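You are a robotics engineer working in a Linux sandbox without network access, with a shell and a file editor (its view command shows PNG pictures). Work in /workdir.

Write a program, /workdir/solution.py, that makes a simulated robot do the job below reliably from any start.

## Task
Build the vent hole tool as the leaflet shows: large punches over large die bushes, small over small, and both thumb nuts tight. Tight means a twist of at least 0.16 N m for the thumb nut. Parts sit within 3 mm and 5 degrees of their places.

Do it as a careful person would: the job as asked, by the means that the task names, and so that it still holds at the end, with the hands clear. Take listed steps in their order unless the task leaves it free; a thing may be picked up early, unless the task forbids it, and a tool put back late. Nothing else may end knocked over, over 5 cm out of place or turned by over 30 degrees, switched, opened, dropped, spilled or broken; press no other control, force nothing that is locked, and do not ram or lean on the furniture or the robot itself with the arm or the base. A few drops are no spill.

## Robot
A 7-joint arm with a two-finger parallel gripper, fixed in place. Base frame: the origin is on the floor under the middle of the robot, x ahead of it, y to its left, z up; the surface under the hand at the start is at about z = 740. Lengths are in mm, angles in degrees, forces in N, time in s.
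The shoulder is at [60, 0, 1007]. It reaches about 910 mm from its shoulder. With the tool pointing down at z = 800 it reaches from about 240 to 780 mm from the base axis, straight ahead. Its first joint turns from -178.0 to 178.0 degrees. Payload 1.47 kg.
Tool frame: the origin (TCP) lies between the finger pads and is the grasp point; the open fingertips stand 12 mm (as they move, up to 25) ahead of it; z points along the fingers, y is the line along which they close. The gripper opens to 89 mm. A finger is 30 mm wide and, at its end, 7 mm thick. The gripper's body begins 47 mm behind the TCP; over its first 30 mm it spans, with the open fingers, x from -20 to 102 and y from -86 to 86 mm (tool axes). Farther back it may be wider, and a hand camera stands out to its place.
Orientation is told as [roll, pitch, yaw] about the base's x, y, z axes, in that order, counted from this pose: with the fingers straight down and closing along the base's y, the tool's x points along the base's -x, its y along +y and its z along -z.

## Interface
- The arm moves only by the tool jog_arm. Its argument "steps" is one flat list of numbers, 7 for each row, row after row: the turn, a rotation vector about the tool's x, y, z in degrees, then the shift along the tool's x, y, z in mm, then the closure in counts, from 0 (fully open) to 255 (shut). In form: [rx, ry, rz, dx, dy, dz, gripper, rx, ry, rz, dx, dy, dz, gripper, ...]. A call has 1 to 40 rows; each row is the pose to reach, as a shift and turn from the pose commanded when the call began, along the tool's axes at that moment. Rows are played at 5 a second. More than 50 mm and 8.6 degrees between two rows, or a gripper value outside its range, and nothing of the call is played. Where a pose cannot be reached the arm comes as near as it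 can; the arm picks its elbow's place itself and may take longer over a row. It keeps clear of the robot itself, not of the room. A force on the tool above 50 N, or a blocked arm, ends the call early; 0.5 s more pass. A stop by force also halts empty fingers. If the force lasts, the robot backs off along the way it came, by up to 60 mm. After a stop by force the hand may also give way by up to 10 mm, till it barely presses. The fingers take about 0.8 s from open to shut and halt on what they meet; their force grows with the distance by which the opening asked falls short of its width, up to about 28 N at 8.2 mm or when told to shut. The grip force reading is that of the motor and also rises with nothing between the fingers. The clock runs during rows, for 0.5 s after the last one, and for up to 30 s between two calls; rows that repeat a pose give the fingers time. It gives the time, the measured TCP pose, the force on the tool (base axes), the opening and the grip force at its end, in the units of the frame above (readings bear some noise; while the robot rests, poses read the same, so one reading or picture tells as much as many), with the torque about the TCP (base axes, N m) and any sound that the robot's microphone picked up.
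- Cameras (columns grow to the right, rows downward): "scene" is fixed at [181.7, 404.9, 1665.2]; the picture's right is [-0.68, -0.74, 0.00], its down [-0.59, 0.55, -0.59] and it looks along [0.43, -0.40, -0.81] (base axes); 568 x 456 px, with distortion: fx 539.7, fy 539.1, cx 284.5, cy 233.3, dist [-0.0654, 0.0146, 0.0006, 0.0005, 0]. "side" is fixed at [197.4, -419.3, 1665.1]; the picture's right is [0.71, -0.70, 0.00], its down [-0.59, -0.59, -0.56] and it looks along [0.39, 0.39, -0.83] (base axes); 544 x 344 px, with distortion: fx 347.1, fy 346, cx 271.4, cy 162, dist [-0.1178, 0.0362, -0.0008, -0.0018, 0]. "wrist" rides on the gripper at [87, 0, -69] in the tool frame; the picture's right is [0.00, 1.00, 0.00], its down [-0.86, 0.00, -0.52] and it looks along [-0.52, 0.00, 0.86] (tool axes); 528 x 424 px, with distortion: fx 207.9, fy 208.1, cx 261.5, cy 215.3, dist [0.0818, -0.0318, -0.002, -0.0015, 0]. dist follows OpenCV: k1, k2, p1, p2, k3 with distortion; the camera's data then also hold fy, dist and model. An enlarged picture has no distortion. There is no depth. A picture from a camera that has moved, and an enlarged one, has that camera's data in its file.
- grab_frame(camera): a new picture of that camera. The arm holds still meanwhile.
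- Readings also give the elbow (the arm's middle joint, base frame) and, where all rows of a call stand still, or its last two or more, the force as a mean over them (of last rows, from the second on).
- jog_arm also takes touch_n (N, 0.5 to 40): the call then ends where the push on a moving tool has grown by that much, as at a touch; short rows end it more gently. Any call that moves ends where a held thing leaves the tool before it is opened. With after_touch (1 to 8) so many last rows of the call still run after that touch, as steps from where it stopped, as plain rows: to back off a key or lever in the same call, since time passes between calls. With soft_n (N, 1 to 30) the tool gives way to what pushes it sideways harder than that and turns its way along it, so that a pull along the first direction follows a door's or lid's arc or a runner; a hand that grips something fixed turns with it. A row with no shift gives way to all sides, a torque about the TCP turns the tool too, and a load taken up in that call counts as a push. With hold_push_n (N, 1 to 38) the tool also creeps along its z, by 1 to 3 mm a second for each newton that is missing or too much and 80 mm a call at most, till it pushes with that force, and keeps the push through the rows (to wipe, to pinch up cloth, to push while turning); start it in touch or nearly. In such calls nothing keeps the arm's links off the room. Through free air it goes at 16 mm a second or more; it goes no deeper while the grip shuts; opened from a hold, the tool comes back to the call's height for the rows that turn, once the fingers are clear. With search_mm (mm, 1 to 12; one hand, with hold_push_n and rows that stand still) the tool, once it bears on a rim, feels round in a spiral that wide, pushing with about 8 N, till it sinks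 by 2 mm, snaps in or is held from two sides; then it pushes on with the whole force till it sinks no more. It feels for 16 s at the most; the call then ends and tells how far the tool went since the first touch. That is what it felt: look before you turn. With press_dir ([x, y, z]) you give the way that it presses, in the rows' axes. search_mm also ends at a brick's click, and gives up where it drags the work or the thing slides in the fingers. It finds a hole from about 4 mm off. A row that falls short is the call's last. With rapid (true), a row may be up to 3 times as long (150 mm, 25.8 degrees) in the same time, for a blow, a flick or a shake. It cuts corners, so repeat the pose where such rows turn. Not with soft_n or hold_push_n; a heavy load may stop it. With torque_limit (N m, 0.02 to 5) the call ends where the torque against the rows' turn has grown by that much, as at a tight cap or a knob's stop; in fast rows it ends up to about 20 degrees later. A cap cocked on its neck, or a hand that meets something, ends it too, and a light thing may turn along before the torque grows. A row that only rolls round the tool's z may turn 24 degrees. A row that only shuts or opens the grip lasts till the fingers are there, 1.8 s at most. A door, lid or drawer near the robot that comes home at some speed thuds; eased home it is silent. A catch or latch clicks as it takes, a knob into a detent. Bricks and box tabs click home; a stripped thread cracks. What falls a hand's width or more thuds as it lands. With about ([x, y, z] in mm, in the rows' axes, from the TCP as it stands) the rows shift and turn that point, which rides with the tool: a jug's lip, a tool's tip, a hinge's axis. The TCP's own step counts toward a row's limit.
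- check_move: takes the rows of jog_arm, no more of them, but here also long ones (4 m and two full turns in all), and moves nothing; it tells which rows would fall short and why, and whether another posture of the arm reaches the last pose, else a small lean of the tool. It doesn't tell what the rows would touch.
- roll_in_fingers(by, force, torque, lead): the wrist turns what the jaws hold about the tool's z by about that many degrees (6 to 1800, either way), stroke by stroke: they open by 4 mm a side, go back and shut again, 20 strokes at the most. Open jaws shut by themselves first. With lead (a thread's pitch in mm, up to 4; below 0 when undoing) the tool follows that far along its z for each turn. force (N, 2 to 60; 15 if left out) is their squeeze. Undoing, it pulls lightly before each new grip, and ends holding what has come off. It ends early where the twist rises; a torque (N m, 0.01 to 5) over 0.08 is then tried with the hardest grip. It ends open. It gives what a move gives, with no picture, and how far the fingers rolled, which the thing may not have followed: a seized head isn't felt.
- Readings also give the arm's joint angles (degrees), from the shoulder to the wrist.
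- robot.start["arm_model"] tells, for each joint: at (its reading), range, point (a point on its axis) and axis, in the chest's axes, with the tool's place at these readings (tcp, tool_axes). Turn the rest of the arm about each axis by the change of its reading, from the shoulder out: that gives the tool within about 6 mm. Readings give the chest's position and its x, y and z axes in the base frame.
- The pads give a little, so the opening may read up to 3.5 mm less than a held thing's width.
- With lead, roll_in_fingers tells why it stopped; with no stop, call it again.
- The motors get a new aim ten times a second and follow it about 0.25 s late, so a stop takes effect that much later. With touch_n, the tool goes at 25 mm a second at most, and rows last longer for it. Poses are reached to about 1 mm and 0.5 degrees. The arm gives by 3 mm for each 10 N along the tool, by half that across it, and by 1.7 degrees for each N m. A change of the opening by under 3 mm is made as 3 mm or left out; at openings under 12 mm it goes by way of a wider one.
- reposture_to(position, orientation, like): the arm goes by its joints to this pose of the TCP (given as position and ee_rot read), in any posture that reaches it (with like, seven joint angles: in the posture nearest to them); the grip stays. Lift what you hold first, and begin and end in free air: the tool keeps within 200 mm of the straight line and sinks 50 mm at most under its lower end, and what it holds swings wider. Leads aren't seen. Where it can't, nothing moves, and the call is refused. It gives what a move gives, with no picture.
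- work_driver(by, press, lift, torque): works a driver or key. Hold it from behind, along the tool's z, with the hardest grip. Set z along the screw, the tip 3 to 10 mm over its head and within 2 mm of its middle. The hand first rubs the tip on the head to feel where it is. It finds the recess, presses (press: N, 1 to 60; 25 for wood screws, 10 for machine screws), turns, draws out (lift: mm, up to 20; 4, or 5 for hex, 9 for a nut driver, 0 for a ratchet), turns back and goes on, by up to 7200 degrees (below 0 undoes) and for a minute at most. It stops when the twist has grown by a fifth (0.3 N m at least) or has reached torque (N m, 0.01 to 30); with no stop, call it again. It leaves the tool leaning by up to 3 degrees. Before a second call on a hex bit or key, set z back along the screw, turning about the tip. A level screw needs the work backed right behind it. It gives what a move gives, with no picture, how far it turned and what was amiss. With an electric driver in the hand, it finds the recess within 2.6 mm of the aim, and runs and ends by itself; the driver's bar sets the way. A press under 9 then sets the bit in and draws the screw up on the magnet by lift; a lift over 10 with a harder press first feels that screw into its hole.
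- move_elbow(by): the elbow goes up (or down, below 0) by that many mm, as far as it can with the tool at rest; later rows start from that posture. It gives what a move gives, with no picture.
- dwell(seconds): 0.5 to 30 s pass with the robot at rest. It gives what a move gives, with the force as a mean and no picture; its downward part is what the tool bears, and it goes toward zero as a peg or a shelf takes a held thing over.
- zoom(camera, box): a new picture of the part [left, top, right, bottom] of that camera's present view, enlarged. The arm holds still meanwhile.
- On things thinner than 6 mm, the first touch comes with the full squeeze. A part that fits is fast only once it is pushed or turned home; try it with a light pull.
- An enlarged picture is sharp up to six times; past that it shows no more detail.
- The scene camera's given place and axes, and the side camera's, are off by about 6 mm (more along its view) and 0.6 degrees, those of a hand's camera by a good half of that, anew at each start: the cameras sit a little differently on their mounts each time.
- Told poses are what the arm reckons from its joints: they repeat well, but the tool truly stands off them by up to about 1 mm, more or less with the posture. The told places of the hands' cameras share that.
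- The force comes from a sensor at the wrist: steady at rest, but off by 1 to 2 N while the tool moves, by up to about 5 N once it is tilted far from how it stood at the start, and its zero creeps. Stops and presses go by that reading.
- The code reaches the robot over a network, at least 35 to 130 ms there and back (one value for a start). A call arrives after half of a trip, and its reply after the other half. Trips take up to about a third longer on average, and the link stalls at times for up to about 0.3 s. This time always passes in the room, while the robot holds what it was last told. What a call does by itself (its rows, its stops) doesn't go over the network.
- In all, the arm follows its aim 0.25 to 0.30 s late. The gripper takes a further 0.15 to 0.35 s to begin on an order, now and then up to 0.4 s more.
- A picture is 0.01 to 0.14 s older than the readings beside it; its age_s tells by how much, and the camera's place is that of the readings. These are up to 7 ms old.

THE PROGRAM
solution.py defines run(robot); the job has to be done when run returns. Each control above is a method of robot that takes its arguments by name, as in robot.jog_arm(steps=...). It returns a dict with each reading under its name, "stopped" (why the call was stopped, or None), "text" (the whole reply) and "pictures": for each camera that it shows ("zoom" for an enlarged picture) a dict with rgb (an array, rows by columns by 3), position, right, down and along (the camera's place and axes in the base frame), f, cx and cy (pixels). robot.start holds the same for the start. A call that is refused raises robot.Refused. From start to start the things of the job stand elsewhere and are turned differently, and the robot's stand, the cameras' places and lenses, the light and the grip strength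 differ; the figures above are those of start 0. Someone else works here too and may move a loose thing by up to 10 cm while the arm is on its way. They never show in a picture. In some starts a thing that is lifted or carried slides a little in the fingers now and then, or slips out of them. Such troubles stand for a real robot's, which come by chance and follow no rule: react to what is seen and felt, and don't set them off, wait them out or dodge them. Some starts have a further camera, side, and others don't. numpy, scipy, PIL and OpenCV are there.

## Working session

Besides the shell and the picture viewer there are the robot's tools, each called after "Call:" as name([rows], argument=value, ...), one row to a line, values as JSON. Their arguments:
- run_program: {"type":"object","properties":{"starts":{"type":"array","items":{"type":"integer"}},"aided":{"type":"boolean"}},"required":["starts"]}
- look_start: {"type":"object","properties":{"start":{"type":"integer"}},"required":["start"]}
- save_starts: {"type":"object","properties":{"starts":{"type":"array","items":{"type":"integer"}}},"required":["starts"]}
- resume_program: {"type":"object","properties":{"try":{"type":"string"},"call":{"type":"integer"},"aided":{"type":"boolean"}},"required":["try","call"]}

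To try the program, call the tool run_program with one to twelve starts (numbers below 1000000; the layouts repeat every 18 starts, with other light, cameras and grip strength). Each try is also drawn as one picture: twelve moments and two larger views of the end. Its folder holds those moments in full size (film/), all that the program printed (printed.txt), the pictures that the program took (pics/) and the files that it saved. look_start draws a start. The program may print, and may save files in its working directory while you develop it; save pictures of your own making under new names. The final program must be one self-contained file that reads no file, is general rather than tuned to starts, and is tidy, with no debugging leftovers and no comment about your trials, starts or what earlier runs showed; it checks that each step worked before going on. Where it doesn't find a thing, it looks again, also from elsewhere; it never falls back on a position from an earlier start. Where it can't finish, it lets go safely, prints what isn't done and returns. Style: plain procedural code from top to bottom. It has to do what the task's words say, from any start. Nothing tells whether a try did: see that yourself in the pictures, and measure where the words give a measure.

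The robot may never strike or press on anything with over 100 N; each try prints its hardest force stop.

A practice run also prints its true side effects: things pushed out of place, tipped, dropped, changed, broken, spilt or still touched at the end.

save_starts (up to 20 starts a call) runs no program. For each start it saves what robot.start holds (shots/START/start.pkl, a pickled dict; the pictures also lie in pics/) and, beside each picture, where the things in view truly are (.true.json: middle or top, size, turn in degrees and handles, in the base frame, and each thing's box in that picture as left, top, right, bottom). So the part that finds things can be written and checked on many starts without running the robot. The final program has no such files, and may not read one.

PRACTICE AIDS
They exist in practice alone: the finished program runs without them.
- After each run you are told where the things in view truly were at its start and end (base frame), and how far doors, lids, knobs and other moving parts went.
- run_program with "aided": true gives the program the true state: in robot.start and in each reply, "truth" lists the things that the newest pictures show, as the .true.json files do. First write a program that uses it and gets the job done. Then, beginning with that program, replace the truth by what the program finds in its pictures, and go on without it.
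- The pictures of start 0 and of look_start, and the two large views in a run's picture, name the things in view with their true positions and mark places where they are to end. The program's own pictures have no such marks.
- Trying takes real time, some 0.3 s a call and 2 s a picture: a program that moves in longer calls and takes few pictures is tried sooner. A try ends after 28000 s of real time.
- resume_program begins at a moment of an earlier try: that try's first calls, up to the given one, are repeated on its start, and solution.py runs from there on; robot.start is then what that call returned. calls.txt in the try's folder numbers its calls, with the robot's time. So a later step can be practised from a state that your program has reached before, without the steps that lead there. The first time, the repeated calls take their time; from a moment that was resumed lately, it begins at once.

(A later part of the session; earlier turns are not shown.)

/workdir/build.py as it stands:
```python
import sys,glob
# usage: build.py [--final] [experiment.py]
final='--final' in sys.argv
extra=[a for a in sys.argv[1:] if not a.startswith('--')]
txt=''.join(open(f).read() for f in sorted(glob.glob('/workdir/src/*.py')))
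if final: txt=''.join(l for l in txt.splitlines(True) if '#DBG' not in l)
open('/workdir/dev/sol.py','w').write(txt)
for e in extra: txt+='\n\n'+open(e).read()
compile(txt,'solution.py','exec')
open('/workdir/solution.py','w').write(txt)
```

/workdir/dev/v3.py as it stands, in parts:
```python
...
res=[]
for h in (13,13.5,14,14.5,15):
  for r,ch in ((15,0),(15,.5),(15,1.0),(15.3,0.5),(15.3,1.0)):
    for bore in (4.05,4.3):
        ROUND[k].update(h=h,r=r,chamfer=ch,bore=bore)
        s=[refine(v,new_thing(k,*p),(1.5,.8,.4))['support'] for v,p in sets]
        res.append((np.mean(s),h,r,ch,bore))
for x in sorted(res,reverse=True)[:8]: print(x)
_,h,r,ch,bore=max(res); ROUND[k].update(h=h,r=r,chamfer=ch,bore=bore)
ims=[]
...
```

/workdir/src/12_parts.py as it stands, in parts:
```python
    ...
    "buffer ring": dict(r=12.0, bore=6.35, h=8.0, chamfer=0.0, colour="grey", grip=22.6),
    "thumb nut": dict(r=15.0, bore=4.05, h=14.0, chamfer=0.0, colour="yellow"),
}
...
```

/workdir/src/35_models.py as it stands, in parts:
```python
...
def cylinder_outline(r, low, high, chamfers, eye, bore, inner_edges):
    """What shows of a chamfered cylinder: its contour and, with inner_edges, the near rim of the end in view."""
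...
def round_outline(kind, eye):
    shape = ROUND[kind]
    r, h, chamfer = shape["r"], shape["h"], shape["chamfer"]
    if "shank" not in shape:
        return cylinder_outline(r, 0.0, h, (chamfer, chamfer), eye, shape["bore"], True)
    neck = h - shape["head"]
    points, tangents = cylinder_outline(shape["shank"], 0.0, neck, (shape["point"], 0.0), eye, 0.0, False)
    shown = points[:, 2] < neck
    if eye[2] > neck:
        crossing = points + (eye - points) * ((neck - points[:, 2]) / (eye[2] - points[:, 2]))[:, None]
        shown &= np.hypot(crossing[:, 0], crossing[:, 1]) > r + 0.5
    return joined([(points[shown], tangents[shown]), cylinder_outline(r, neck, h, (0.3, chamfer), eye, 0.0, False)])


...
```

```bash
cd /workdir; cat > dev/ed.py <<'E'
def sub(f,a,b,n=1):
    f='/workdir/src/'+f; s=open(f).read(); assert a in s,(f,a); open(f,'w').write(s.replace(a,b,n))
def cut(f,start,end,new):
    f='/workdir/src/'+f; s=open(f).read(); i=s.index(start); j=s.index(end,i) if end else len(s); open(f,'w').write(s[:i]+new+s[j:])
E
cd dev; python3 - <<'E'
from ed import *
sub('35_models.py','cylinder_outline(r, neck, h, (0.3, chamfer), eye, 0.0, False)])','\n                   cylinder_outline(r, neck, h, (0.3, chamfer), eye, shape["bore"], shape["bore"] > 0)])')
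sub('35_models.py','tangents[shown]), \n','tangents[shown]),\n')
sub('12_parts.py','dict(r=15.0, bore=4.05, h=14.0, chamfer=0.0, colour="yellow")','dict(r=14.7, bore=4.25, h=14.5, chamfer=0.0, colour="yellow", shank=8.0, head=9.5, point=0.0)')
E
cd ..; python3 build.py; cd dev; python3 - <<'E'
s=open('v3.py').read()
s=s.replace("for h in (13,13.5,14,14.5,15):","for h,head in [(a,b) for a in (14,14.5,15,15.5) for b in (9,10,11)]:").replace("((15,0),(15,.5),(15,1.0),(15.3,0.5),(15.3,1.0))","((14.5,0),(14.7,0),(15,.5),(14.8,.5))").replace("(4.05,4.3)","(4.15,4.3)").replace("update(h=h,r=r,chamfer=ch,bore=bore)","update(h=h,r=r,chamfer=ch,bore=bore,head=head)").replace("h,r,ch,bore))","h,r,ch,bore,head))").replace("_,h,r,ch,bore=","_,h,r,ch,bore,head=")
open('v3.py','w').write(s)
E
python3 v3.py
```

```text
(np.float64(0.8613078542957064), 15.5, 14.5, 0, 4.3, 11)
(np.float64(0.8591596828423427), 15.5, 14.5, 0, 4.15, 11)
(np.float64(0.8567353577692434), 15, 14.5, 0, 4.3, 11)
(np.float64(0.8525247946452933), 15, 14.5, 0, 4.15, 11)
(np.float64(0.844733088511141), 15, 14.5, 0, 4.3, 10)
(np.float64(0.839031751976404), 15, 14.5, 0, 4.15, 10)
(np.float64(0.8375070355783752), 14.5, 14.7, 0, 4.3, 10)
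(np.float64(0.8372199880238249), 15.5, 14.5, 0, 4.3, 10)
['thumb nut 425.8,-278.2,740.0 y0.0 s0.97', 'thumb nut 425.9,-278.2,740.2 y0.0 s0.97']
['thumb nut 426.0,-278.3,740.0 y0.0 s0.77', 'thumb nut 425.4,-277.8,739.1 y0.0 s0.77']
['thumb nut 651.7,-511.4,740.0 y0.0 s0.96', 'thumb nut 651.8,-511.4,740.2 y0.0 s0.96']
['thumb nut 651.8,-511.7,740.0 y0.0 s0.82', 'thumb nut 651.7,-511.6,739.9 y0.0 s0.81']
797.6 thumb nut 567.1,-425.4,740.0 y0.0 s0.96 [83.6, -43.5, -112.5, 105.3, -63.0, 42.4, 39.1]
799.6 thumb nut 566.9,-426.9,740.0 y0.0 s0.83 [107.4, -65.0, -123.0, 70.5, -53.3, 71.1, 23.8]
-1 [ 0.09  0.72 -1.  ] 0.89
0 [-0.04  0.05  0.  ] 0.91
1 [-0.15 -0.71  1.  ] 0.92
2 [-0.3  -1.45  2.  ] 0.89
3 [-0.3  -2.32  3.  ] 0.78
-1 [-0.45 -0.87 -1.  ] 0.83
0 [-0.23 -0.17  0.  ] 0.86
1 [0.03 0.61 1.  ] 0.87
2 [0.33 1.44 2.  ] 0.78
3 [0.63 2.26 3.  ] 0.72
```

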